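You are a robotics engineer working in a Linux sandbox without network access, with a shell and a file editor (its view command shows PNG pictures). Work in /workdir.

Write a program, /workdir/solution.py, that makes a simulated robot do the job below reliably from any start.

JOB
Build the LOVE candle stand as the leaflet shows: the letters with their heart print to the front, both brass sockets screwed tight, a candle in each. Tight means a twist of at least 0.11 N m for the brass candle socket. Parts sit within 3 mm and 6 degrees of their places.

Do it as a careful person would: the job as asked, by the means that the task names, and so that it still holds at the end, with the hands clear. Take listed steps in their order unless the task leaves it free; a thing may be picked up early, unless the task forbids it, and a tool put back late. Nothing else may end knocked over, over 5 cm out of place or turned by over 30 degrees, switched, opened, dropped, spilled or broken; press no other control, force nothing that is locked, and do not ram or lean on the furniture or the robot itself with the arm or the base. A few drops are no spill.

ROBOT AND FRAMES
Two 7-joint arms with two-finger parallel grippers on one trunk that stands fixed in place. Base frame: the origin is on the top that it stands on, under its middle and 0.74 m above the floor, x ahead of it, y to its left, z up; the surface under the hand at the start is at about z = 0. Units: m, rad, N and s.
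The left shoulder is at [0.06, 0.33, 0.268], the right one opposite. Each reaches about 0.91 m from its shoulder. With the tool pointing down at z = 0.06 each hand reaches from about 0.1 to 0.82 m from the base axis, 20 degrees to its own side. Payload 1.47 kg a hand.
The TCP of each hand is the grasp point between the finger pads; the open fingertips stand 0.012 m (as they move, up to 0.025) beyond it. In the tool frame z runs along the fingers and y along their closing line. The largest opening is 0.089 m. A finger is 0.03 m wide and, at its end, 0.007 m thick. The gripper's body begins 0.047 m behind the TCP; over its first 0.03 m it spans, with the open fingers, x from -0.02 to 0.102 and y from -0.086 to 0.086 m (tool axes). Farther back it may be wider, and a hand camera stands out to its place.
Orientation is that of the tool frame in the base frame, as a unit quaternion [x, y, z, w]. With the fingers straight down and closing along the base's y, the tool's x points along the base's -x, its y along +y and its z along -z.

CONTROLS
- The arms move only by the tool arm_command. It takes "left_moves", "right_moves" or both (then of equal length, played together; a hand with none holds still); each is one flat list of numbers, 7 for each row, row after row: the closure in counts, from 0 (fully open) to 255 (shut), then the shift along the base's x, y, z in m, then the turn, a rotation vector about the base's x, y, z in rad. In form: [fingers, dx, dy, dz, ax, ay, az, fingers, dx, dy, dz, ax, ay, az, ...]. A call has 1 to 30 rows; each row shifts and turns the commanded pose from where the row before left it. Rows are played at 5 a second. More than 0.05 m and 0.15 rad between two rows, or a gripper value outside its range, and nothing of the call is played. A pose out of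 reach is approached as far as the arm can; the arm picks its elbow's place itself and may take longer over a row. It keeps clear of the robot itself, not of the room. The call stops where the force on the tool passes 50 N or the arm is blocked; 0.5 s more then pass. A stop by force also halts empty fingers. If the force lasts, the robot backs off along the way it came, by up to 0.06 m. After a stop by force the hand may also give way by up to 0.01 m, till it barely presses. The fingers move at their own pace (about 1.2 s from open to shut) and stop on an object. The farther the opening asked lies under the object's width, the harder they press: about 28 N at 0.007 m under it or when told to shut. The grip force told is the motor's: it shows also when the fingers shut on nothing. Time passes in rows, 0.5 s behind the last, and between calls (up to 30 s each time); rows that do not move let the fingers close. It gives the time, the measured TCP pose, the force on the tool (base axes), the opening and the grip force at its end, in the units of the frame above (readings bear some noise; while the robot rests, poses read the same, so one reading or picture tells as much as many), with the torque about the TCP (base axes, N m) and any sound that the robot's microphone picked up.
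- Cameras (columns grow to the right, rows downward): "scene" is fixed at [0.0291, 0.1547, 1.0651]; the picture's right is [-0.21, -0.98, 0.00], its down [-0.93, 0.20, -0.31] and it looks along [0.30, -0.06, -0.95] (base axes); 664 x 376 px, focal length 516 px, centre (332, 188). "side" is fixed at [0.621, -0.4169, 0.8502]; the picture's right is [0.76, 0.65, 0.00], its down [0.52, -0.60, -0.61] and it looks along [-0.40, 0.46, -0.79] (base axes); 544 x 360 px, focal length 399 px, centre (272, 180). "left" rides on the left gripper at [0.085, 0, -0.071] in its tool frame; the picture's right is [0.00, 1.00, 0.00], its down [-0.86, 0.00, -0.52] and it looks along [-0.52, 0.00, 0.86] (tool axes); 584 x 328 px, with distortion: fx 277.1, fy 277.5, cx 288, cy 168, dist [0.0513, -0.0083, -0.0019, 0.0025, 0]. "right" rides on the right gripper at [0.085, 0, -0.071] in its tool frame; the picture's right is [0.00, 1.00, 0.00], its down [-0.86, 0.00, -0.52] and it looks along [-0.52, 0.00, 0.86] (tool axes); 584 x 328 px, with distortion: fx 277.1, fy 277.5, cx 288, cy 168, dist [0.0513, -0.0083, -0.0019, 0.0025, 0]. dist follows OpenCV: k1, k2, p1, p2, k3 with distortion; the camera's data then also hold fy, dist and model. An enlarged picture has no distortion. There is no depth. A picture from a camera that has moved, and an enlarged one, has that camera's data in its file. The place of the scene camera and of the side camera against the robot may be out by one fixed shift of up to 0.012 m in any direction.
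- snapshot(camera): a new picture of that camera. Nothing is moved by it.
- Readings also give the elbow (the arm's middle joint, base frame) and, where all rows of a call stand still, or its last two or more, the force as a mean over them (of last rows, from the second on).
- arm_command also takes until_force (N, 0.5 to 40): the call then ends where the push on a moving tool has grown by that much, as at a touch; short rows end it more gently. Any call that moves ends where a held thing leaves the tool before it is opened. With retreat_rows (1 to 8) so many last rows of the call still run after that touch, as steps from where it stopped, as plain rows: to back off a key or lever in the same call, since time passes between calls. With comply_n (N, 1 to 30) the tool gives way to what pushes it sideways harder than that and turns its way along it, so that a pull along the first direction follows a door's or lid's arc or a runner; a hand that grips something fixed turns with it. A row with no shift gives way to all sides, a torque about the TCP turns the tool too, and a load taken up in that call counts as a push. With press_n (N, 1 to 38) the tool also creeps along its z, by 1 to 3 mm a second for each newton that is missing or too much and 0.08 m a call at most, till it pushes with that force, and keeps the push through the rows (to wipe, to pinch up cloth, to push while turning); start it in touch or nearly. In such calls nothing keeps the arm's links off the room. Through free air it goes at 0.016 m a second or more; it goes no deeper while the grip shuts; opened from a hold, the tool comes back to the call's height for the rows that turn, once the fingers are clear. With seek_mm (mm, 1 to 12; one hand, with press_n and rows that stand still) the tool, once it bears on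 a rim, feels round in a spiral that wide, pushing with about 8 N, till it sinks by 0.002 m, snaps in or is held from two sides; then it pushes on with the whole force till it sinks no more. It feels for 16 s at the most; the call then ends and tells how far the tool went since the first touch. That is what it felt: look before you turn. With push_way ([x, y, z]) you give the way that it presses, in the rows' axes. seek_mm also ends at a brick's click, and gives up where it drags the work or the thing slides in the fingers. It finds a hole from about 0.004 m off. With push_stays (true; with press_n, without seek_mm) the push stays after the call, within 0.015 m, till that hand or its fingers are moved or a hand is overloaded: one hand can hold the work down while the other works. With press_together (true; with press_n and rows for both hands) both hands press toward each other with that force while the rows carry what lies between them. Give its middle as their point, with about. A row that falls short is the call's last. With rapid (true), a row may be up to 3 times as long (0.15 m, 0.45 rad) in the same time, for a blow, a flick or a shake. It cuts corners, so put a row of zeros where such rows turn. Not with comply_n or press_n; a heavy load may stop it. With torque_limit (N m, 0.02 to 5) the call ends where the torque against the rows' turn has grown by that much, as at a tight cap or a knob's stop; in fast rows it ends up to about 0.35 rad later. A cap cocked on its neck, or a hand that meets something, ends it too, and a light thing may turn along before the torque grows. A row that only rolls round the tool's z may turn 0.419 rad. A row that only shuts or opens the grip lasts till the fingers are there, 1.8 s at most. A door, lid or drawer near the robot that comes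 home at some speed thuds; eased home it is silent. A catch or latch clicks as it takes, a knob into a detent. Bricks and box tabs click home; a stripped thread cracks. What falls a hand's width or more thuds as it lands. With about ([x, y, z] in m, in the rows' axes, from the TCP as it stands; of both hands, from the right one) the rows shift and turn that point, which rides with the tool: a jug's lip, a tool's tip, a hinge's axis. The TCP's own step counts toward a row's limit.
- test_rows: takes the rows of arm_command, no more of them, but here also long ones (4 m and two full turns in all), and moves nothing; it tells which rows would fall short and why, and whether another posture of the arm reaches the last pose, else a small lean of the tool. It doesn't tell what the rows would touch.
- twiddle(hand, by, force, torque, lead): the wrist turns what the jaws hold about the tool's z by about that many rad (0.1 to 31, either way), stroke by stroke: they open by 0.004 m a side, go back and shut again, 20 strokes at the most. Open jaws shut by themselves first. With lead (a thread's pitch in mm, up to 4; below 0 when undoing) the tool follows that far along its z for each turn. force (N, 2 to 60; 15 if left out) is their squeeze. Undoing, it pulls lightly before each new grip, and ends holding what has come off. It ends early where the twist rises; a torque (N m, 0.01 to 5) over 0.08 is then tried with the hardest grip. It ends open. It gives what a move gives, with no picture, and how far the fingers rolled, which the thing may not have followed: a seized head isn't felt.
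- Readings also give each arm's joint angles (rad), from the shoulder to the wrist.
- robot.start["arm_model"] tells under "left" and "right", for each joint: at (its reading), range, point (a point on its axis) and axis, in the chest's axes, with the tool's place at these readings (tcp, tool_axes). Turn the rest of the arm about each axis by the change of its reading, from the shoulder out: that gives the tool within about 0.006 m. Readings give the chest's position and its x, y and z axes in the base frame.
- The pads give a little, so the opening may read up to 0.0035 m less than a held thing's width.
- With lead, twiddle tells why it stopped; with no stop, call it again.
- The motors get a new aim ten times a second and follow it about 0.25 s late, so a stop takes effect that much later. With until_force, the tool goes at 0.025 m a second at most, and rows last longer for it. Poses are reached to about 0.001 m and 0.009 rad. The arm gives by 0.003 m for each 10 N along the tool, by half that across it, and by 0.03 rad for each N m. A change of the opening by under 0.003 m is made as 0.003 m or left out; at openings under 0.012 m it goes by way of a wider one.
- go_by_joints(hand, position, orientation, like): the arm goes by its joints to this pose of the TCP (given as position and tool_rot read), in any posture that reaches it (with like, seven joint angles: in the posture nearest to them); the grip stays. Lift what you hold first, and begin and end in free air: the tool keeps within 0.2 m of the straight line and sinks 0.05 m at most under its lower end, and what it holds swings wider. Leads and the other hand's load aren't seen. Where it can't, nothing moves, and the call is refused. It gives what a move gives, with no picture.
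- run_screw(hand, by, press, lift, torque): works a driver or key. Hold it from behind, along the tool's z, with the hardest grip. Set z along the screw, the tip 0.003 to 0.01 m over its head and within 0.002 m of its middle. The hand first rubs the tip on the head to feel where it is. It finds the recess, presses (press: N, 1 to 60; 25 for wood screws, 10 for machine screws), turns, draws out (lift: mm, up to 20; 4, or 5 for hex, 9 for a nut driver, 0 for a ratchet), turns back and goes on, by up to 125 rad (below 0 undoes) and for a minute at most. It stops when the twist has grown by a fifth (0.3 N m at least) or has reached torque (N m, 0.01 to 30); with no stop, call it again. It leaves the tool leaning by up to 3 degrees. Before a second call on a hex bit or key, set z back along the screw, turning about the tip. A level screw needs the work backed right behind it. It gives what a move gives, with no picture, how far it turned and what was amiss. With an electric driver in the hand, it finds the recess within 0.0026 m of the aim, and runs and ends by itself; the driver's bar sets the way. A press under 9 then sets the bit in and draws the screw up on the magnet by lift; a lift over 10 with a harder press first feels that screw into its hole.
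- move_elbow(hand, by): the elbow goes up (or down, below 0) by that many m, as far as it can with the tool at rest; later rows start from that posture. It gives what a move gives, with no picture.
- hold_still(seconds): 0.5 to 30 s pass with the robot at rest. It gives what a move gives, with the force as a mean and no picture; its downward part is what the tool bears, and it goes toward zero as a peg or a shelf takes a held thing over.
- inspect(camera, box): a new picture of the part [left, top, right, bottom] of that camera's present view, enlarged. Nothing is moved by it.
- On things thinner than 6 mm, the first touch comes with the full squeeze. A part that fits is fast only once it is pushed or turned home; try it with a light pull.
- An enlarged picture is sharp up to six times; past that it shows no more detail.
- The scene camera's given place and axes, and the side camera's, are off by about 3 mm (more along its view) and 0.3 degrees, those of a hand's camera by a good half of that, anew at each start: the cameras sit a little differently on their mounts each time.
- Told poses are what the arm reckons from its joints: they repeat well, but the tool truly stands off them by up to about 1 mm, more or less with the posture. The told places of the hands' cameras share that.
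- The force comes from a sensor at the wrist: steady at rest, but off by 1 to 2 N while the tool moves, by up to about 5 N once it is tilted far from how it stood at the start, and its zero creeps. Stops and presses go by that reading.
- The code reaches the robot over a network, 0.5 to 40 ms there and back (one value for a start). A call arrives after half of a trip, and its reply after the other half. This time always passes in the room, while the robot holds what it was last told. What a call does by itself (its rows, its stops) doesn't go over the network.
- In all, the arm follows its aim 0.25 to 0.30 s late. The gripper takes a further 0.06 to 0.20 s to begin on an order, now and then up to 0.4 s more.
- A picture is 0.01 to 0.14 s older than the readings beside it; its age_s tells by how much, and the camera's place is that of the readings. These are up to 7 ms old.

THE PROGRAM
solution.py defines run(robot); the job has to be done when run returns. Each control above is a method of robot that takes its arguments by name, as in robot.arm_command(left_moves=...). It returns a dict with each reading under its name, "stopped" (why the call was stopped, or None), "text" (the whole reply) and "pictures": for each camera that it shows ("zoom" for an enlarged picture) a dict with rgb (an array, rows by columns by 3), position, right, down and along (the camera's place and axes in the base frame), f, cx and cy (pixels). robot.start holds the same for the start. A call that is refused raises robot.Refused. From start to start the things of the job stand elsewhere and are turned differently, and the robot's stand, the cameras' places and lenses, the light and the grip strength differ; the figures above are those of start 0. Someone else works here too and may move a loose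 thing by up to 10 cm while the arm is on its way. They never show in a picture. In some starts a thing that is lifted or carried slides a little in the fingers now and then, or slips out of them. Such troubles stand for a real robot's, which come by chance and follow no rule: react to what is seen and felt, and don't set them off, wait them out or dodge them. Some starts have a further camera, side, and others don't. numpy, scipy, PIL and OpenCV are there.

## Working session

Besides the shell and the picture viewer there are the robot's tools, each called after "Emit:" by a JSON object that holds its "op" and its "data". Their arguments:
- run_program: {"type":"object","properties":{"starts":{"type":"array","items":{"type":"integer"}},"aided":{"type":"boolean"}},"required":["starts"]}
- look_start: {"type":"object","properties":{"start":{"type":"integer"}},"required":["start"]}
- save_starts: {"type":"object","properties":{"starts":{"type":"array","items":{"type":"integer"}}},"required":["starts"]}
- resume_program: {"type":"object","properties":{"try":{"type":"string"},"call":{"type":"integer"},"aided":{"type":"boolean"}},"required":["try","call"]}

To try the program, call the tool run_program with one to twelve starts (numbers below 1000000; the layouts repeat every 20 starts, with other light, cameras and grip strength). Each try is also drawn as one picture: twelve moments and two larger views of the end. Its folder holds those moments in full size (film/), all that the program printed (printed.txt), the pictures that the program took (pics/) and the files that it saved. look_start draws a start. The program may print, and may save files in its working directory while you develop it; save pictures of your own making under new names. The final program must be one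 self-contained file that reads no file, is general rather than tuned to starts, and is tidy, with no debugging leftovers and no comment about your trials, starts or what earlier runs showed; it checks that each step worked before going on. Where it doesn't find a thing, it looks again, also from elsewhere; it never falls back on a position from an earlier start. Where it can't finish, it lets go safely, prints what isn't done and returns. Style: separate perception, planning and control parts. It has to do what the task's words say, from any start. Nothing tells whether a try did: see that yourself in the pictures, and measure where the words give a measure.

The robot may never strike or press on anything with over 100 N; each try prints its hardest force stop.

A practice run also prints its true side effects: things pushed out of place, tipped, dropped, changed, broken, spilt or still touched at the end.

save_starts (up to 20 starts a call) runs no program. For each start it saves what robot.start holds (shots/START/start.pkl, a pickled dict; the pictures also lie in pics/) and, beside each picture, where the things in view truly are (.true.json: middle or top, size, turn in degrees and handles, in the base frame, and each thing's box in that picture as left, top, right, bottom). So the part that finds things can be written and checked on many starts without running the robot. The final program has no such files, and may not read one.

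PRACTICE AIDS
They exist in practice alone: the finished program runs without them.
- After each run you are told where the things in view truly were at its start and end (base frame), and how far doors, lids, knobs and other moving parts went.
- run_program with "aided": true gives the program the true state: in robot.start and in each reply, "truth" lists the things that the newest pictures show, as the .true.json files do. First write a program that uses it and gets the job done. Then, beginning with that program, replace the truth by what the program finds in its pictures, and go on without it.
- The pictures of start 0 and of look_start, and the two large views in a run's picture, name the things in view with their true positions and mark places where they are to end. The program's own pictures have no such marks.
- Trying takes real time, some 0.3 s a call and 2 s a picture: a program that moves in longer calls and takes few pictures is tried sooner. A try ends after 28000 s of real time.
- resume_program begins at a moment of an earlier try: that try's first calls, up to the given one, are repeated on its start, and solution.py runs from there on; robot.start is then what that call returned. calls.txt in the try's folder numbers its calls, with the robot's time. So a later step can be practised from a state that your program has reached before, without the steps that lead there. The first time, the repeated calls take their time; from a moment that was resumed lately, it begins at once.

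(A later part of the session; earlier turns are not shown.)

```bash
cd /workdir && cat src/h_skills.py; cat t_wall2.py
```

```text
# =============================================================================
# Control: travelling, taking, putting in and screwing
# =============================================================================

TIGHT = 0.16
ON_TABLE = np.array([3 * MM, 3 * MM, 0, 0, 0, 0.03])
IN_SEAT = np.array([0.7 * MM, 0.7 * MM, 0.7 * MM, 0.02, 0.02, 0.02])
TRIAL_OFFSETS = [side * MM * np.array(offset) for offset, side in itertools.product(
    [(0, 0), (1.2, 0), (2.4, 0), (0.6, 0.8), (0.6, -0.8), (3.6, 0), (1.8, 0.8), (1.8, -0.8)], (1, -1))]


class Hand(Arm):
    """An arm that works on the things of a scene."""

    def __init__(self, robot, readings, side, scene):
        super().__init__(robot, readings, side)
        self.scene, self.load_is_seated = scene, False

    def obstacles(self, without=()):
        """The things on the table, the robot's own columns, and the other arm where it waits."""
        (x, y, _), waiting = self.kinematics.shoulder, waiting_pose(self.scene, -self.outward)
        columns = [Thing(COLUMN, shift(*place)) for place in ((0, 0), (x, y), (x, -y))]
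        other_arm = [Thing(WAITING_ARM, placed(x, -y, 0, np.arctan2(waiting[1, 3] + y, waiting[0, 3] - x))),
                     Thing(make_hand(round(FULL_OPENING / MM)), waiting)]
        return Obstacles(self.scene, self.scene.things(without), columns, other_arm)

    def cross(self, goal, lowest=0.0):
        """Goes up and across to over the goal: with a load low and straight, else by the joints."""
        def plan(planner):
            return planner(self.kinematics, obstacles, self.aim, self.joints, goal, height, self.opening, self.load)

        obstacles, far = self.obstacles(), self.load is None and gap(self.aim, goal) > 0.05
        height = TRAVEL_HEIGHT if far else max(lowest, goal[2, 3], self.aim[2, 3])
        by_joints = plan(swing) if self.load is None or plan(crossing).excess > 0.01 else None
        if by_joints and by_joints.leaving[2, 3] > self.aim[2, 3] + 2 * MM:
            self.move(by_joints.leaving)
        if not (by_joints and self.go_by_joints(by_joints.arriving, by_joints.posture)):
            self.move(*plan(crossing).poses)

    def travel(self, goal):
        self.cross(goal)
        if distance(self.aim, goal) > 2 * MM:
            self.move(goal, stride=0.025)

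    def wait_aside(self):
        goal = waiting_pose(self.scene, self.outward)
        if distance(goal, self.aim) > 0.03:
            self.travel(goal)

    def align(self, offset, goal):
        """Corrects the hand's level place and its turn till a frame that rides with the tool is over the goal."""
        for _ in range(4):
            pose = self.tool @ offset
            if gap(pose, goal) < 0.35 * MM and angle_between(pose, goal) < 0.012:
                return
            self.aim = midway(self.tool, self.aim, 0.5)
            self.move(at_height(goal, pose[2, 3]) @ inverse(offset))

    def refit(self, thing, views, spread, least=0.5):
        """Updates a thing's pose from new views, if they show it about where it was."""
        blockers = self.scene.things([thing]) + ([self.held] if self.load else [])
        seen = track(views, thing, spread, blockers)
        if seen.support < least:
            raise Setback(f"the {thing.shape.name} is not where it was", thing.middle)
        thing.pose = seen.pose

    def refit_load(self, view=None, fitter=fit_held):
        """Updates how the part sits in the fingers."""
        shape = self.load.shape
        view = view or self.look(self.held.middle, shape.radius + (0.025 if shape is SOCKET else 0.01))
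        seen = fitter(view, self.held, self.tool, [thing for thing in self.scene.things() if thing.shape not in BOARDS])
        if shape is SOCKET and seen.support < 0.4:
            raise Setback("the socket does not show in the fingers")
        self.load.pose = inverse(self.tool) @ seen.pose

    def surround(self, part, tool):
        """Feels its way down till the open fingers are around a part."""
        if self.feel_down(tool) and self.tool[2, 3] > tool[2, 3] + 3 * MM:
            self.scene.bumps.append(tool)
            raise Setback(f"the hand met something beside the {part.shape.name}", part.middle)

    def grip(self, part, grasp):
        self.set_opening(0.0)
        if abs(self.opening - grasp.width) > 5 * MM:
            self.set_opening(grasp.opening)
            raise Setback(f"the fingers missed the {part.shape.name}", part.middle)
        self.load, self.load_width = Thing(part.shape, inverse(self.tool) @ part.pose), self.opening

    def take(self, part, grasp):
        """Comes down around an upright part, looking at it again on the way, and grips it."""
        def tool_over(room):
            return at_height(part.pose @ grasp.tool, part.top + room)

        spread = ON_TABLE * (1, 1, 0, 0, 0, not part.shape.walls)
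        self.set_opening(grasp.opening)
        self.cross(part.pose @ grasp.tool, part.top + 0.04)
        self.refit(part, [self.look(part.middle, part.shape.radius + 0.04)], spread)
        self.move(at_height(tool_over(0), self.aim[2, 3]), tool_over(0.04), stride=0.025)
        above = self.look(part.middle, 1.3 * part.shape.radius)
        self.refit(part, [above], spread)
        self.move(tool_over(0.04))
        self.surround(part, part.pose @ grasp.tool)
        self.refit(part, [above, self.look(part.middle, part.shape.radius)], spread / 4)
        self.align(np.eye(4), part.pose @ grasp.tool)
        self.grip(part, grasp)
        self.scene.loose.remove(part)
        self.refit_load()

    def take_fallen(self, part, grasp):
        """Comes down around a part that lies as it has just been seen, and grips it."""
        tool = part.pose @ grasp.tool
        self.set_opening(grasp.opening)
        self.cross(tool, part.top + 0.05)
        self.move(at_height(tool, part.top + 0.05), stride=0.025)
        self.surround(part, tool)
        self.grip(part, grasp)
        self.scene.loose.remove(part)

    def drag(self, part, plan):
        """Presses the shut fingers lightly on a part and draws it along. Gives its likely place then."""
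        self.set_opening(0.0)
        self.cross(plan.start, plan.start[2, 3] + 0.04)
        self.move(raised(plan.start, 0.03), stride=0.025)
        if not (self.feel_down(raised(plan.start, 8 * MM))
                or self.feel_down(raised(plan.start, -6 * MM), stride=1.5 * MM)):
            raise Setback(f"the fingers do not feel the {part.shape.name}", part.middle)
        self.scene.loose.remove(part)
        self.move(raised(self.tool, -1.5 * MM))
        self.follow(between(self.aim, at_height(plan.end, self.aim[2, 3]), stride=4 * MM), until_force=20)
        self.move(raised(self.aim, 0.02), stride=5 * MM)
        return part.middle + (plan.end - plan.start)[:3, 3]

    def lift(self):
        self.move(raised(self.aim, 0.025), stride=6 * MM)

    def set_down(self, target):
        """Brings the load to a pose on the table, lowers it till it bears, and lets go."""
        tool = target @ inverse(self.load.pose)
        self.cross(tool, tool[2, 3] + 0.04)
        if not self.feel_down(raised(tool, 0.01)):
            self.feel_down(raised(tool, -0.025), force=3, stride=1.5 * MM)
        return self.let_go()

    def carry_to(self, seat, turned):
        """Brings the load to just over its seat; a round part is turned as given."""
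        def tool_at(height):
            return raised(self.scene.seat_pose(seat) @ turned, height) @ inverse(self.load.pose)

        obstacles = self.obstacles()
        height = next((h for h in np.arange(seat.entry + 0.04, 0.15, 0.01)
                       if obstacles.clearance([tool_at(h)], self.opening, self.load) > 0.02), 0.15)
        self.cross(tool_at(0), tool_at(height)[2, 3])
        self.refit_load()
        self.refit(self.scene.stand, [self.look()], ON_TABLE, 0.6)
        self.move(at_height(tool_at(height), self.aim[2, 3]), tool_at(height), stride=0.02)
        if self.feel_down(tool_at(seat.entry + 6 * MM)):
            self.move(raised(self.tool, seat.entry + 6 * MM), stride=5 * MM)

    def lower(self, seat, turned, offset):
        """Lowers the load, offset along the tool's x and y, till it bears. Gives its height over the seat then."""
        goal = shift(*self.tool[:2, :2] @ offset) @ self.scene.seat_pose(seat) @ turned
        self.align(self.load.pose, goal)
        if not self.feel_down(raised(self.aim, goal[2, 3] - 8 * MM - self.held.pose[2, 3]), stride=1.5 * MM):
            raise Setback(f"the {seat.name} meets nothing where its seat should be")
        return self.held.pose[2, 3] - goal[2, 3]

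    def gauge(self, seat, turned):
        """Sets the load on the rim of its seat, which tells how far it has slid down in the fingers."""
        slide = self.lower(seat, turned, (0, 13 * MM)) - seat.entry
        self.load.pose = inverse(self.tool) @ raised(self.held.pose, -slide)
        self.move(raised(self.tool, 6 * MM), stride=5 * MM)
        if seat.shape is not CANDLE:
            self.refit_load(self.look(self.scene.seat_pose(seat)[:3, 3], 0.055), fit_tipped)

    def put_in(self, seat, turned):
        """Lines the load up with its seat and lowers it; a socket only as far as its thread."""
        for trial, offset in enumerate(TRIAL_OFFSETS):
            view = self.look(self.scene.seat_pose(seat)[:3, 3], 0.055)
            self.refit_load(None if seat.shape is CANDLE else view)
            self.refit(self.scene.stand, [view], ON_TABLE / 5, 0.3)
            if self.lower(seat, turned, offset) < max(seat.play, seat.entry - 5 * MM):
                self.load_is_seated = True
                return
            self.move(raised(self.tool, seat.entry + 4 * MM), stride=5 * MM)
            if seat.shape is not SOCKET and trial % 3 == 0:
                self.gauge(seat, turned)
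        raise Setback(f"the {seat.name} does not go in")

    def release(self, room=0.8 * JAW_ROOM):
        part, self.load = self.held, None
        self.set_opening(self.opening + room)
        return part

    def let_go(self):
        """Opens the fingers and draws them off the part."""
        part, self.load_is_seated = self.release(), False
        self.move(raised(self.aim, max(0.02, part.top + 0.04 - self.aim[2, 3])), stride=0.01)
        return part

    def check_seat(self, seat):
        """Looks down at a seat whose part has just been let go."""
        part = Thing(seat.shape, self.scene.seat_pose(seat))
        self.refit(part, [self.look(part.middle, part.shape.radius)], IN_SEAT)
        if not self.scene.is_in(seat, part):
            raise Setback(f"the {seat.name} does not sit in its seat", part.middle)

    def roll(self, angle, axis, way=(0, 0, 0), **options):
        """Turns the hand about an upright axis through a pose, and shifts it meanwhile."""
        count = int(abs(angle) / (0.27 if np.pi - tilt_of(self.aim) < 0.025 else 0.14)) + 1
        about = shift(*axis[:3, 3])
        return self.follow([shift(*t * np.array(way)) @ about @ turn(z=t * angle) @ inverse(about) @ self.aim
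                            for t in np.arange(1, count + 1) / count], **options)

    def steady_twist(self):
        readings = []
        for _ in range(3):
            self.rest(1)
            readings.append(self.twist)
        return np.mean(readings)

    def follow_stand(self, seat, socket):
        """Finds the stand again by the socket on it: it creeps while that is turned."""
        stand, view = self.scene.stand, self.look(socket.middle, 0.06)
        socket.pose = shift(*socket.pose[:3, 3])
        self.refit(socket, [view], np.array([1.5 * MM, 1.5 * MM, 0.5 * MM, 0, 0, 0]))
        stand.pose = shift(*(socket.pose - self.scene.seat_pose(seat))[:2, 3]) @ stand.pose
        stand.pose = fit([view], STAND, stand.pose, (0.3 * MM, 0.3 * MM, 0, 0, 0, 0.03), 2 * MM,
                         [socket] + self.scene.things([stand]), shift(*socket.pose[:3, 3])).pose

    def regrip(self, seat, heading):
        """Opens, turns back to the heading, centres the hand on the socket and grips again."""
        socket = self.release(12 * MM)
        self.roll((heading - heading_of(self.aim) + 0.5) % (2 * np.pi) - 0.5, socket.pose)
        self.follow_stand(seat, socket)
        tool = placed(*socket.pose[:3, 3], heading) @ SOCKET_GRASP.tool
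        self.move(tool)
        self.align(np.eye(4), tool)
        self.grip(socket, SOCKET_GRASP)

    def tighten(self, idle):
        """Turns on in small steps while reading the twist, and tells whether it is tight."""
        twists = []
        for _ in range(12):
            self.roll(-0.035, self.held.pose)
            twists.append(self.steady_twist() - idle)
            if len(twists) > 1 and np.mean(twists[-2:]) >= TIGHT:
                return True
        return False

    def screw(self, seat, heading, arc):
        """Turns the socket that stands on its thread, stroke by stroke, till it is tight."""
        stroke, home, self.load_is_seated = arc - 0.3, self.held.pose, True
        for _ in range(int((THREAD_LENGTH / THREAD_PITCH + 3) * 2 * np.pi / stroke)):
            idle = self.steady_twist()
            way = np.r_[np.clip((home - self.held.pose)[:2, 3], -2 * MM, 2 * MM), -THREAD_PITCH * stroke / (2 * np.pi)]
            if self.roll(-stroke, self.held.pose, way, torque_limit=0.1) and self.tighten(idle):
                break
            self.regrip(seat, heading)
        else:
            raise Setback(f"the {seat.name} does not get tight")
        socket = self.let_go()
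        self.follow_stand(seat, socket)
        if socket.pose[2, 3] > STAND_TOP + 2 * MM:
            raise Setback(f"the {seat.name} has stuck on its thread")

    def park_load(self):
        """Stands or lays the load on a free spot; if it gets to none, sets it down right where it is."""
        obstacles, grasp = self.obstacles(), Grasp(inverse(self.load.pose), self.opening, 0.0)
        spots = free_spots(self.scene, self.kinematics, obstacles)
        for attitude in (np.eye(4), self.held.pose):
            cost, target = handiest(self.kinematics, obstacles, on_spots(self.load.shape, attitude, spots), grasp)
            try:
                if np.isfinite(cost):
                    return self.set_down(target)
            except Setback:
                if self.load is None:
                    raise
        return self.set_down(grounded(*self.held))

    def rise(self, height):
        """Goes straight up, or, where the arm cannot, slantwise away from the robot."""
        try:
            self.move(at_height(self.aim, height), stride=0.02)
        except Setback:
            self.move(shift(x=max(0.08, height - self.aim[2, 3])) @ at_height(self.aim, height), stride=0.02)

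    def withdraw(self):
        """Ends with empty fingers, well over the table. Gives the part that it had to park, if any."""
        self.aim = self.tool
        if self.load and self.load_is_seated:
            self.let_go()
        self.load_is_seated = False
        if self.aim[2, 3] < 0.2:
            self.rise(0.2)
        return self.park_load() if self.load else None


from t_fake import *
def wall(i):
    rng=np.random.default_rng(i); s=13 if i==0 else rng.integers(20); job=setup(s); sc=job.scene; F=Fake(job); patch(F)
    for h in job.hands: h.robot=F; h.readings.update(F.put(h.side,h.joints)); h.aim=h.tool
    k=5 if i==0 else rng.integers(2,6) if i%4 else rng.choice([0,6])
    for seat in SEATS[:k+1]:
        part=[p for p in sc.loose if p.shape is seat.shape][0]; sc.loose.remove(part)
        if seat is not SEATS[k]: sc.filled.append(seat)
    shape=SEATS[k].shape; rests=fallen_rests(shape); rests=[r for r in rests if abs(r[2,1])>0.9] or rests[:1]
    wy=max(0.53,[b for b in sc.boards() if b.shape is LETTER_BOARD][0].middle[1]+0.32)
    part=Thing(shape,spread_over(shape,rests[rng.integers(len(rests))],np.array([[rng.uniform(.18,.55),0.4,0,rng.random()*6.28]]))[0])
    part.pose=shift(y=wy-carry(part.pose,shape.corners)[:,1].max()-(rng.random()*0.08 if i%2 else 0.003))@part.pose
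    o=f'{i} lay{s} {shape.name} {part.middle.round(2)}'; t=time.time(); S=job.surveyor; M=[-1,-1,-1]; put=F.put
    def put2(side,q):
        T,(e,_,hs),_=F.H[side].kinematics.forward(q)
        M[:]=np.maximum(M,[e[1]+0.10-wy,hs[1]+0.055-wy,carry(T,make_hand(round(F.H[side].opening/MM)).corners)[:,1].max()-wy]); return put(side,q)
    F.put=put2
    def look(p):
        F.notes.append(f'{F.tag}{len(list(itertools.islice(S.tour(S.hands_for(p)[0],p,SIDES),3)))}')
    S.overview(); F.hs=-1; M[:]=[-1]*3
    try:
        xs=np.arange(0.16,0.56,0.13); F.tag='sweep'
        for x in sorted(xs,key=lambda x:-abs(x-part.middle[0]))[2:]: look(np.array([x,sc.far_corner()[1]-0.06,.02]))
        sc.loose.append(part); F.tag='plan'; pl,h,_=job.plan_aside(part); S.make_room_for(h)
        if isinstance(pl,Drag):
            F.tag='drag'; fd=h.feel_down; h.feel_down=lambda g,**k: (fd(g),g[2,3]<pl.start[2,3])[1]; place=h.drag(part,pl); del h.feel_down
        else:
            F.tag='take'; part.pose=pl.source; h.take_fallen(part,pl.grasp); h.lift(); place=h.set_down(raised(pl.target,0.025)).middle
        o+=' '+F.tag; F.tag='after'; h.withdraw(); look(np.r_[place[:2],.02]); h.wait_aside()
    except (Setback,KeyError) as e: o+=f' !!! {F.tag}: {e}'
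    return o+f' beyond wall: elbow {M[0]*1e3:.0f} housing {M[1]*1e3:.0f} hand {M[2]*1e3:.0f} '+' '.join(dict.fromkeys(F.notes))+f' {time.time()-t:.0f}s'
if __name__=='__main__':
    with Pool(2) as p:
        for o in p.imap(wall,range(int(sys.argv[1]),int(sys.argv[2]))): print(o,flush=True)
```

```bash
cd /workdir && cat src/d_finder.py; cat t_fake.py
```

```text
# =============================================================================
# Perception: finding things whose place is not known
# =============================================================================

def ramp(value, zero, one):
    return np.clip((value - zero) / (one - zero), 0, 1)


def likeness(view, colour, blockers=()):
    """How much each pixel looks like that colour, from -1 to 1; 0 where a blocker is in the way."""
    red, green, blue = np.moveaxis(np.log(cv2.GaussianBlur(view.rgb.astype(np.float32), (0, 0), 1.0) + 6), 2, 0)
    warm, yellow = red - green, green - blue
    grey = (np.abs(warm) + np.abs(yellow) < 0.4) & (green > 4.0)
    if grey.mean() > 0.1:
        warm, yellow = warm - np.median(warm[grey]), yellow - np.median(yellow[grey])
    bright = green - np.median(green)
    tests = {
        "red": [(warm - yellow, 0.0, 0.5)],
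        "brass": [(yellow, 0.45, 0.85), (warm - yellow, 0.1, -0.1)],
        "wood": [(warm, 0.08, 0.17), (warm, 0.5, 0.35), (yellow, 0.15, 0.27), (yellow, 0.7, 0.5)],
        "ivory": [(warm, 0.19, 0.13), (yellow, 0.04, 0.13), (bright, -0.9, -0.5)],
        "white": [(bright, 0.15, 0.5), (yellow, 0.25, 0.12)],
        "paper": [(bright, 0.0, 0.35), (yellow, 0.25, 0.12)],
    }[colour]
    alike = (2 * np.min([ramp(*test) for test in tests], axis=0) - 1).astype(np.float32)
    for shape, pose in view.blockers + [thing for thing in blockers if thing.shape not in BOARDS + (STAND,)]:
        for solid in shape.solids:
            cv2.fillConvexPoly(alike, cv2.convexHull(view.project(carry(pose, solid.corners)).astype(np.int32)), 0)
    return alike


def edge_field(view):
    """Each pixel's edge strength, 0 to 1, as a vector at twice the angle of the edge's normal."""
    gx, gy = (cv2.Sobel(view.smooth, cv2.CV_32F, *order) / 8 for order in ((1, 0), (0, 1)))
    field = np.dstack([(gx * gx - gy * gy).sum(axis=2), (2 * gx * gy).sum(axis=2)])
    return field / ((gx * gx + gy * gy).sum(axis=2, keepdims=True) + 25)


def ground_under(places, things):
    """The height of the table, a board or the stand under each place."""
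    heights = np.zeros(len(places))
    for shape, pose in things:
        if shape in BOARDS + (STAND,):
            local = carry(inverse(pose), places[:, :3])[:, :2]
            heights[np.all(np.abs(local) < shape.corners[:, :2].max(axis=0), axis=1)] = pose[2, 3]
    return heights


def read(view, image, poses, points):
    """A picture-sized image's values at the points, for each of the poses; 0 outside the picture."""
    pixels = view.project(points @ poses[:, :3, :3].transpose(0, 2, 1) + poses[:, None, :3, 3])
    return cv2.remap(image, pixels.astype(np.float32), None, cv2.INTER_LINEAR)


class Matcher:
    """Scores many poses of one shape at once, by its colour and by its edges."""

    def __init__(self, views, shape, blockers=()):
        self.views, self.shape, self.blockers = views, shape, blockers
        self.colours = [likeness(view, shape.colour, blockers) for view in views]
        self.fields = [edge_field(view) for view in views]

    def colour(self, poses, points):
        return np.mean([read(v, alike, poses, points) for v, alike in zip(self.views, self.colours)], axis=0)

    def colour_score(self, poses):
        core, halo = self.shape.probes
        return self.colour(poses, core).mean(axis=1) - 0.7 * self.colour(poses, halo).mean(axis=1)

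    def edge_score(self, poses, blur):
        """For poses that all lie near the first."""
        scores, count = np.zeros(len(poses)), 30
        for view, field in zip(self.views, self.fields):
            points, along = visible_edges(view, self.shape, poses[0], self.blockers)
            points, (tx, ty) = points[::2], along[::2].T
            if len(points):
                sigma = max(0.7, blur * view.pixels_per_metre(carry(poses[0], self.shape.middle)))
                found = read(view, cv2.GaussianBlur(field, (0, 0), sigma), poses, points) * max(1.0, sigma / 1.6)
                scores += np.tanh(found[..., 0] * (ty * ty - tx * tx) - found[..., 1] * 2 * tx * ty).sum(axis=1)
                count += len(points)
        return scores / count

    def settle(self, pose, play, pivot):
        """Improves a pose by trying random steps, each lot drawn around the best of the last.

        Play: the size of the first steps, along the pivot's axes.
        """
        dice, rest = np.random.default_rng(0), inverse(pivot) @ pose
        mean, scatter = np.zeros(6), np.diag(np.square(play))
        for _ in range(9):
            steps = np.vstack([mean, dice.multivariate_normal(mean, scatter, 400)])
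            poses, sizes = pivot @ nudge(steps) @ rest, np.sqrt(scatter.diagonal())
            blur = 0.3 * max(sizes[:3].max(), 0.4 * self.shape.radius * sizes[3:5].max())
            best = steps[np.argsort(-self.edge_score(poses, blur) - 0.1 * self.colour_score(poses))[:20]]
            mean, scatter = best.mean(axis=0), 0.7 * np.cov(best.T) + 0.3 * scatter
        return pivot @ nudge(mean) @ rest

    def likely_places(self, rest, area, step, count):
        """The few most likely (x, y, ground, yaw) of the shape at rest in an area, by its colour."""
        cells = np.array(list(itertools.product(*(np.arange(*side, step) for side in area), [0.0], [0.0])))
        cells[:, 2] = ground_under(cells, self.blockers)
        touched = [self.colour(spread_over(self.shape, rest, part), self.shape.probes[0]).max(axis=1) > 0.1
                   for part in np.array_split(cells, len(cells) // 20000 + 1)]
        cells = cells[np.concatenate(touched)][:30000]
        if not len(cells):
            return
        turns = 1 if self.shape.walls and abs(rest[2, 2]) > 0.99 else 9 if self.shape in BOARDS else 36
        layers = [cells + (0, 0, 0, yaw) for yaw in np.arange(turns) * np.pi / 18]
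        places = np.vstack(layers)
        scores = np.concatenate([self.colour_score(spread_over(self.shape, rest, layer)) for layer in layers])
        for _ in range(count):
            if scores.max() > 0.1:
                place = places[scores.argmax()]
                near = np.linalg.norm(places[:, :2] - place[:2], axis=1) < 6 * step
                scores[near & (np.abs(wrap(places[:, 3] - place[3])) < 0.6)] = 0
                yield place


def is_framed(views, shape, pose):
    """Whether one of the views has most of the shape's outline in its frame and clear of the fingers."""
    outlines = (shape.contour(carry(inverse(pose), view.pose[:3, 3]))[0] for view in views)
    return any(view.unblocked(carry(pose, outline)).mean() > 0.65 for view, outline in zip(views, outlines))


def search(views, shape, rests, area, blockers=(), count=6, rocking=0.0):
    """Sightings of a shape at rest in an area, the best first.

    Rocking allows it some tilt, in rad. A short stretch of its outline then fits almost any edge, and does not count.
    """
    matcher, sightings = Matcher(views, shape, blockers), []
    step = max(3 * MM, shape.radius / 14)
    play = [1.6 * step, 1.6 * step, rocking * shape.radius / 2, rocking, rocking, min(0.25, 0.01 / shape.radius)]
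    spread = [0.01, 0.01, rocking * shape.radius / 2, rocking / 2, rocking / 2, 0.1]
    for rest in rests:
        for place in matcher.likely_places(rest, area, step, count):
            pose = spread_over(shape, rest, place[None])[0]
            pivot = shift(*carry(pose, shape.middle))
            seen = fit(views, shape, matcher.settle(pose, play, pivot), spread, 2.5 * MM, blockers, pivot)
            sightings.append(seen)
            if shape.walls and tilt_of(seen.pose) > 1.0:
                sightings.append(fit(views, shape, end_for_end(*seen), spread, 2.5 * MM, blockers, pivot))
    sightings = [seen for seen in sightings if seen.bottom > -5 * MM and (not rocking or is_framed(views, *seen))]
    return sorted(sightings, key=lambda s: -s.support)


def track(views, thing, spread, blockers):
    """Fits a thing at its known pose; if that does not convince, tries farther off."""
    shape, pose = thing
    reach, pivot = np.clip(max(spread[:3]), 2 * MM, 4 * MM), shift(*pose[:3, 3])
    seen = fit(views, shape, pose, spread, reach, blockers, pivot)
    if seen.support < 0.85:
        start = Matcher(views, shape, blockers).settle(pose, 3 * spread, pivot)
        other = fit(views, shape, pose, spread, 2 * MM, blockers, pivot, start)
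        seen = other if other.support > seen.support + 0.1 else seen
    return seen


def overlap(a, b):
    """Whether two things, each with a shape and a pose, take up the same room."""
    if np.linalg.norm(a.middle - b.middle) > a.shape.radius + b.shape.radius:
        return False
    inside = [np.min([s.distance(carry(inverse(q.pose) @ p.pose, p.shape.probes[0])) for s in q.shape.solids], axis=0)
              for p, q in ((a, b), (b, a))]
    return max(np.mean(depth < 0) for depth in inside) > 0.25


def identify(views, shapes, rests_of, area, known, least, rocking=0.0):
    """Finds as many of the listed shapes as it can, the clearest first and no two in one place."""
    wanted, found = list(shapes), []
    sightings = [seen for shape in dict.fromkeys(wanted)
                 for seen in search(views, shape, rests_of(shape), area, known, rocking=rocking)]
    while sightings:
        best = max(sightings, key=lambda s: s.support)
        if best.support < least:
            break
        if not any(overlap(best, thing) for thing in known):
            found.append(best)
            wanted.remove(best.shape)
        sightings = [Sighting(s.shape, s.pose, views, list(known) + found)
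                     for s in sightings if s.shape in wanted and not overlap(s, best)]
    return found


def find_leaflet(views, area):
    """The leaflet, with its printed side toward the robot, or None.

    The lines between its panels look like its edges, so the colour within the outline counts as well.
    """
    matcher = Matcher(views, LEAFLET)
    sightings = [seen for seen in search(views, LEAFLET, [np.eye(4)], area)
                 if seen.support > 0.3 and unit(inverse(seen.pose)[:3, 3])[1] < -0.7]
    return max(sightings, key=lambda s: s.support + matcher.colour_score(s.pose[None])[0], default=None)


def print_faces_front(views, letter, pose, blockers=()):
    """Whether the hearts are on the side that the pose takes for the front; None if no view tells."""
    spots = np.array(list(itertools.product(np.arange(-25, 26, 2) * MM, [0], np.arange(3, 71, 2) * MM)))
    spots = spots[np.min([s.distance(spots) for s in letter.solids], axis=0) < -2.5 * MM]
    spots = spots[(letter.name != "O") | (np.hypot(spots[:, 0], spots[:, 2] - 39 * MM) > 20 * MM)]
    votes = 0.0
    for view in views:
        toward = unit(carry(inverse(pose), view.pose[:3, 3]) - letter.middle)[1]
        face = carry(pose, spots + (0, np.sign(toward) * LETTER_THICKNESS / 2, 0))
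        face = face[view.unblocked(face, blockers, 2 * MM)]
        if abs(toward) > 0.2 and len(face) > 0.4 * len(spots):
            green = np.log(sample(view.smooth, view.project(face)[None])[0, :, 1] + 1)
            printed = np.mean(green > np.percentile(green, 40) + 0.25) > 0.07
            votes += -toward if printed else toward
    return None if abs(votes) < 0.2 else votes > 0


# =============================================================================
# Perception: a part in the fingers, as that hand's camera shows it
# =============================================================================

IN_FINGERS = np.array([0.5 * MM, 0.7 * MM, 0.7 * MM, 0.012, 0.008, 0.012])
SLID_IN_FINGERS = np.array([1.2 * MM, 0.7 * MM, 1.5 * MM, 0.012, 0.025, 0.012])
TIPPED_IN_FINGERS = np.array([1.2 * MM, 0.7 * MM, 0.4 * MM, 0.006, 0.03, 0.006])


def fit_held(view, held, tool, blockers):
    """A socket's whole pose, also if it has slid down; of a letter or candle, only its sideways place."""
    if held.shape is not SOCKET:
        return fit([view], *held, IN_FINGERS * (0, 1, 0, 0.5, 0, 0.5), 1.5 * MM, blockers, tool)
    seen = fit([view], *held, IN_FINGERS, 2 * MM, blockers, tool)
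    if seen.support < 0.8:
        slid = max((fit([view], SOCKET, raised(held.pose, -drop), SLID_IN_FINGERS, 2 * MM, blockers, tool)
                    for drop in np.arange(-3, 28, 2) * MM), key=lambda s: s.support)
        seen = slid if slid.support > seen.support + 0.1 else seen
    return seen


def fit_tipped(view, held, tool, blockers):
    """The pose of a letter that may have tipped between the pads. The height of its foot is known."""
    pivot, foot = frame(tool[:3, :3], held.middle), held.bottom
    guesses = [raised(grounded(held.shape, pivot @ turn(y=tip) @ inverse(pivot) @ held.pose), foot)
               for tip in np.linspace(-0.24, 0.24, 13)]
    seen = max((fit([view], held.shape, guess, TIPPED_IN_FINGERS, 2 * MM, blockers, pivot) for guess in guesses),
               key=lambda s: s.support - 0.5 * angle_between(s.pose, held.pose))
    return seen if seen.support > 0.75 else held


# =============================================================================
# Perception: what is known of the table
# =============================================================================

class Scene:
    """The things seen so far. Parts on the stand are kept by their seats, and go where the stand goes.

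    Bumps are the tool poses on the way to which a hand has met something unforeseen.
    """

    def __init__(self):
        self.stand, self.fixtures, self.loose, self.filled, self.bumps = None, [], [], [], []

    def seat_pose(self, seat):
        return self.stand.pose @ seat.pose

    def things(self, without=()):
        mounted = [Thing(seat.shape, self.seat_pose(seat)) for seat in self.filled]
        everything = [self.stand] * (self.stand is not None) + self.fixtures + self.loose + mounted
        return [thing for thing in everything if not any(thing is other for other in without)]

    def beside(self, part):
        """The other loose parts that are within a finger's width of this one."""
        skin = KDTree(carry(part.pose, part.shape.skin))
        return [other for other in self.loose
                if other is not part and skin.query(carry(other.pose, other.shape.skin))[0].min() < 0.03]

    def bumped_at(self, part):
        return any(gap(bump, shift(*part.middle)) < part.shape.radius + 0.01 for bump in self.bumps)

    def boards(self):
        return [thing for thing in self.fixtures if thing.shape in BOARDS]

    def far_corner(self):
        """How far ahead and to the left the room is known to be free: somewhat beyond the things on the table."""
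        reaches = [carry(pose, shape.corners)[:, :2].max(axis=0) for shape, pose in self.fixtures]
        return np.max(reaches + [(0.66, 0.33)], axis=0) + (0.02, 0.15)

    def missing(self):
        """The shapes of the parts that are neither in their seats nor known to lie about."""
        shapes = [seat.shape for seat in SEATS if seat not in self.filled]
        for part in self.loose:
            shapes.remove(part.shape)
        return shapes

    def is_in(self, seat, part):
        """Whether the part has entered this seat."""
        offset = inverse(self.seat_pose(seat)) @ part.pose
        return (part.shape is seat.shape and gap(offset, np.eye(4)) < 3 * MM
                and offset[2, 3] < seat.play and tilt_of(offset) < 0.09)


"""kinematics-only rehearsal of the job"""
from t_right import *
import core, traceback
np.set_printoptions(precision=2,suppress=True,linewidth=200)
class Fake:
    Refused=KeyError
    def __init__(s,job): s.job=job; s.H={h.side:h for h in job.hands}; s.notes=[]; s.room=(1,''); s.elbow=0; s.tag=''; s.skip=[]
    def put(s,side,q):
        h=s.H[side]; K=h.kinematics; T,(e,_,hs),_=K.forward(q); s.elbow=max(s.elbow,K.by_wall*(e[1]-K.elbow_room)); s.hs=max(getattr(s,'hs',-1),hs[1]+0.055-s.job.scene.far_corner()[1])
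        return {side+'_position':T[:3,3],side+'_tool_rot':Rotation.from_matrix(T[:3,:3]).as_quat(),side+'_joint angles':q,side+'_elbow':e,'stopped':None}
    def arm_command(s,left_moves=None,right_moves=None,**o):
        side='left' if left_moves else 'right'; h=s.H[side]; rows=np.reshape(left_moves or right_moves,(-1,7)); T=h.aim; P=[]
        for r in rows:
            if np.linalg.norm(r[1:4])>0.05 or np.linalg.norm(r[4:])>0.42: raise KeyError('long row')
            T=frame((turn(*r[4:])@T)[:3,:3],T[:3,3]+r[1:4]); P.append(T)
        path=h.kinematics.trace(h.joints,P); K=h.kinematics
        for q in path: r=s.put(side,q)
        if K.by_wall and np.minimum(path-K.low,K.high-path).min()<0.02 and len(rows)>1: s.notes.append(f'limit:{s.tag}')
        if not h.load: r[side+'_width']=FULL_OPENING*(1-rows[-1,0]/255)
        return r
    def go_by_joints(s,hand,position,orientation,like):
        h=s.H[hand]; T=frame(Rotation.from_quat(orientation).as_matrix(),position)
        return s.put(hand,h.kinematics.trace(np.array(like),[T,T])[-1])
def patch(F):
    H=core.Hand; no=lambda *a,**k:None
    H.look=H.refit=H.refit_load=H.check_seat=H.follow_stand=no
    def grip(self,part,grasp):
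        self.closure=255; self.readings[self.side+'_width']=grasp.width; self.load,self.load_width=Thing(part.shape,inverse(self.tool)@part.pose),grasp.width
    def lower(self,seat,turned,offset): self.move(self.scene.seat_pose(seat)@turned@inverse(self.load.pose)); return 0
    def screw(self,seat,heading,arc):
        self.roll(-(arc-0.3),self.held.pose); self.regrip(seat,heading); self.roll(-np.random.rand()*(arc-.3),self.held.pose); self.let_go()
    H.grip,H.lower,H.screw=grip,lower,screw
    def swing_(*a):
        r=SW(*a)
        if r is None: F.notes.append(f'noswing{"L" if a[-1] else ""}:{"lr"[int(a[0].outward<0)]}:{F.tag}')
        return r
    core.swing=swing_
SW=core.swing
def play(i):
    rng=np.random.default_rng(i); job=setup(i%20); sc=job.scene; F=Fake(job); patch(F); t=time.time(); o=f'{i} '
    for h in job.hands: h.robot=F; h.readings.update(F.put(h.side,h.joints)); h.aim=h.tool
    d=shift(*rng.normal(size=2)*0.003)
    for th in sc.things(): th.pose=d@th.pose
    sc.stand.pose=sc.stand.pose@placed(*rng.normal(size=2)*0.004,0,rng.normal()*0.01)
    moved=None
    if i//20%2:
        for _ in range(200):
            th=([sc.stand]*2+[p for p in sc.loose if p.shape is SOCKET])[rng.integers(4)]; a=rng.random()*6.28; r=rng.uniform(.03,.1)
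            new=Thing(th.shape,shift(r*np.cos(a),r*np.sin(a))@th.pose@turn(z=rng.normal()*0.2))
            if th.shape is SOCKET: new.pose[2,3]=ground_under(new.middle[None],sc.boards())[0]
            P=carry(new.pose,new.shape.skin); P=P[P[:,2]>new.bottom+0.002]
            if P[:,0].min()>0.13 and all(min(so.distance(carry(inverse(p),P)).min() for so in sh.solids)>1e-3 for sh,p in sc.things([th])): th.pose=new.pose; o+=f'[{th.shape.name} {th.middle[:2]}] '; break
    S=job.surveyor
    def sweep(shape,place):
        for _ in itertools.islice(S.tour(S.hands_for(place)[0],place,(-.7,.7,0,1.6,-1.6)),2): pass
        sc.loose.append(Thing(shape,grounded(shape,LAST[0]))); F.notes.append('aside:'+shape.name)
    LAST=[None]; sd=SD
    def set_down(self,target): LAST[0]=target; return sd(self,raised(target,0.025))
    core.Hand.set_down=set_down; S.sweep=sweep
    try:
        F.tag='survey'; S.overview()
        for b in sc.boards():
            n=len(list(itertools.islice(S.tour(S.hands_for(b.middle)[0],b.middle+0.04*UP,(-.7,.7,0,1.6,-1.6)),3)))
            if n<3: F.notes.append(f'views{n}')
        for seat in SEATS:
            F.tag=seat.name.replace('letter ','').replace(' by the ',''); job.fill(seat); o+=''.join(h.side[0] for h in job.hands if job.attempts[seat,h])
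            if rng.random()<0.25:
                F.tag+='+look'
                for h in job.hands: h.withdraw()
                S.overview()
        F.tag='end'; job.finish=None
        for h in job.hands: h.withdraw()
        for h in job.hands: h.wait_aside()
    except (Setback,KeyError) as e: o+=f' !!! {F.tag}: {e} @'+'>'.join(f.name for f in traceback.extract_tb(e.__traceback__)[1:])
    return o+f' elbow{F.elbow*1e3:.0f} housing{F.hs*1e3:.0f} '+' '.join(dict.fromkeys(F.notes))+f' {time.time()-t:.0f}s'
SD=core.Hand.set_down
if __name__=='__main__':
    with Pool(2) as p:
        for o in p.imap(play,range(int(sys.argv[1]),int(sys.argv[2]))): print(o,flush=True)
```

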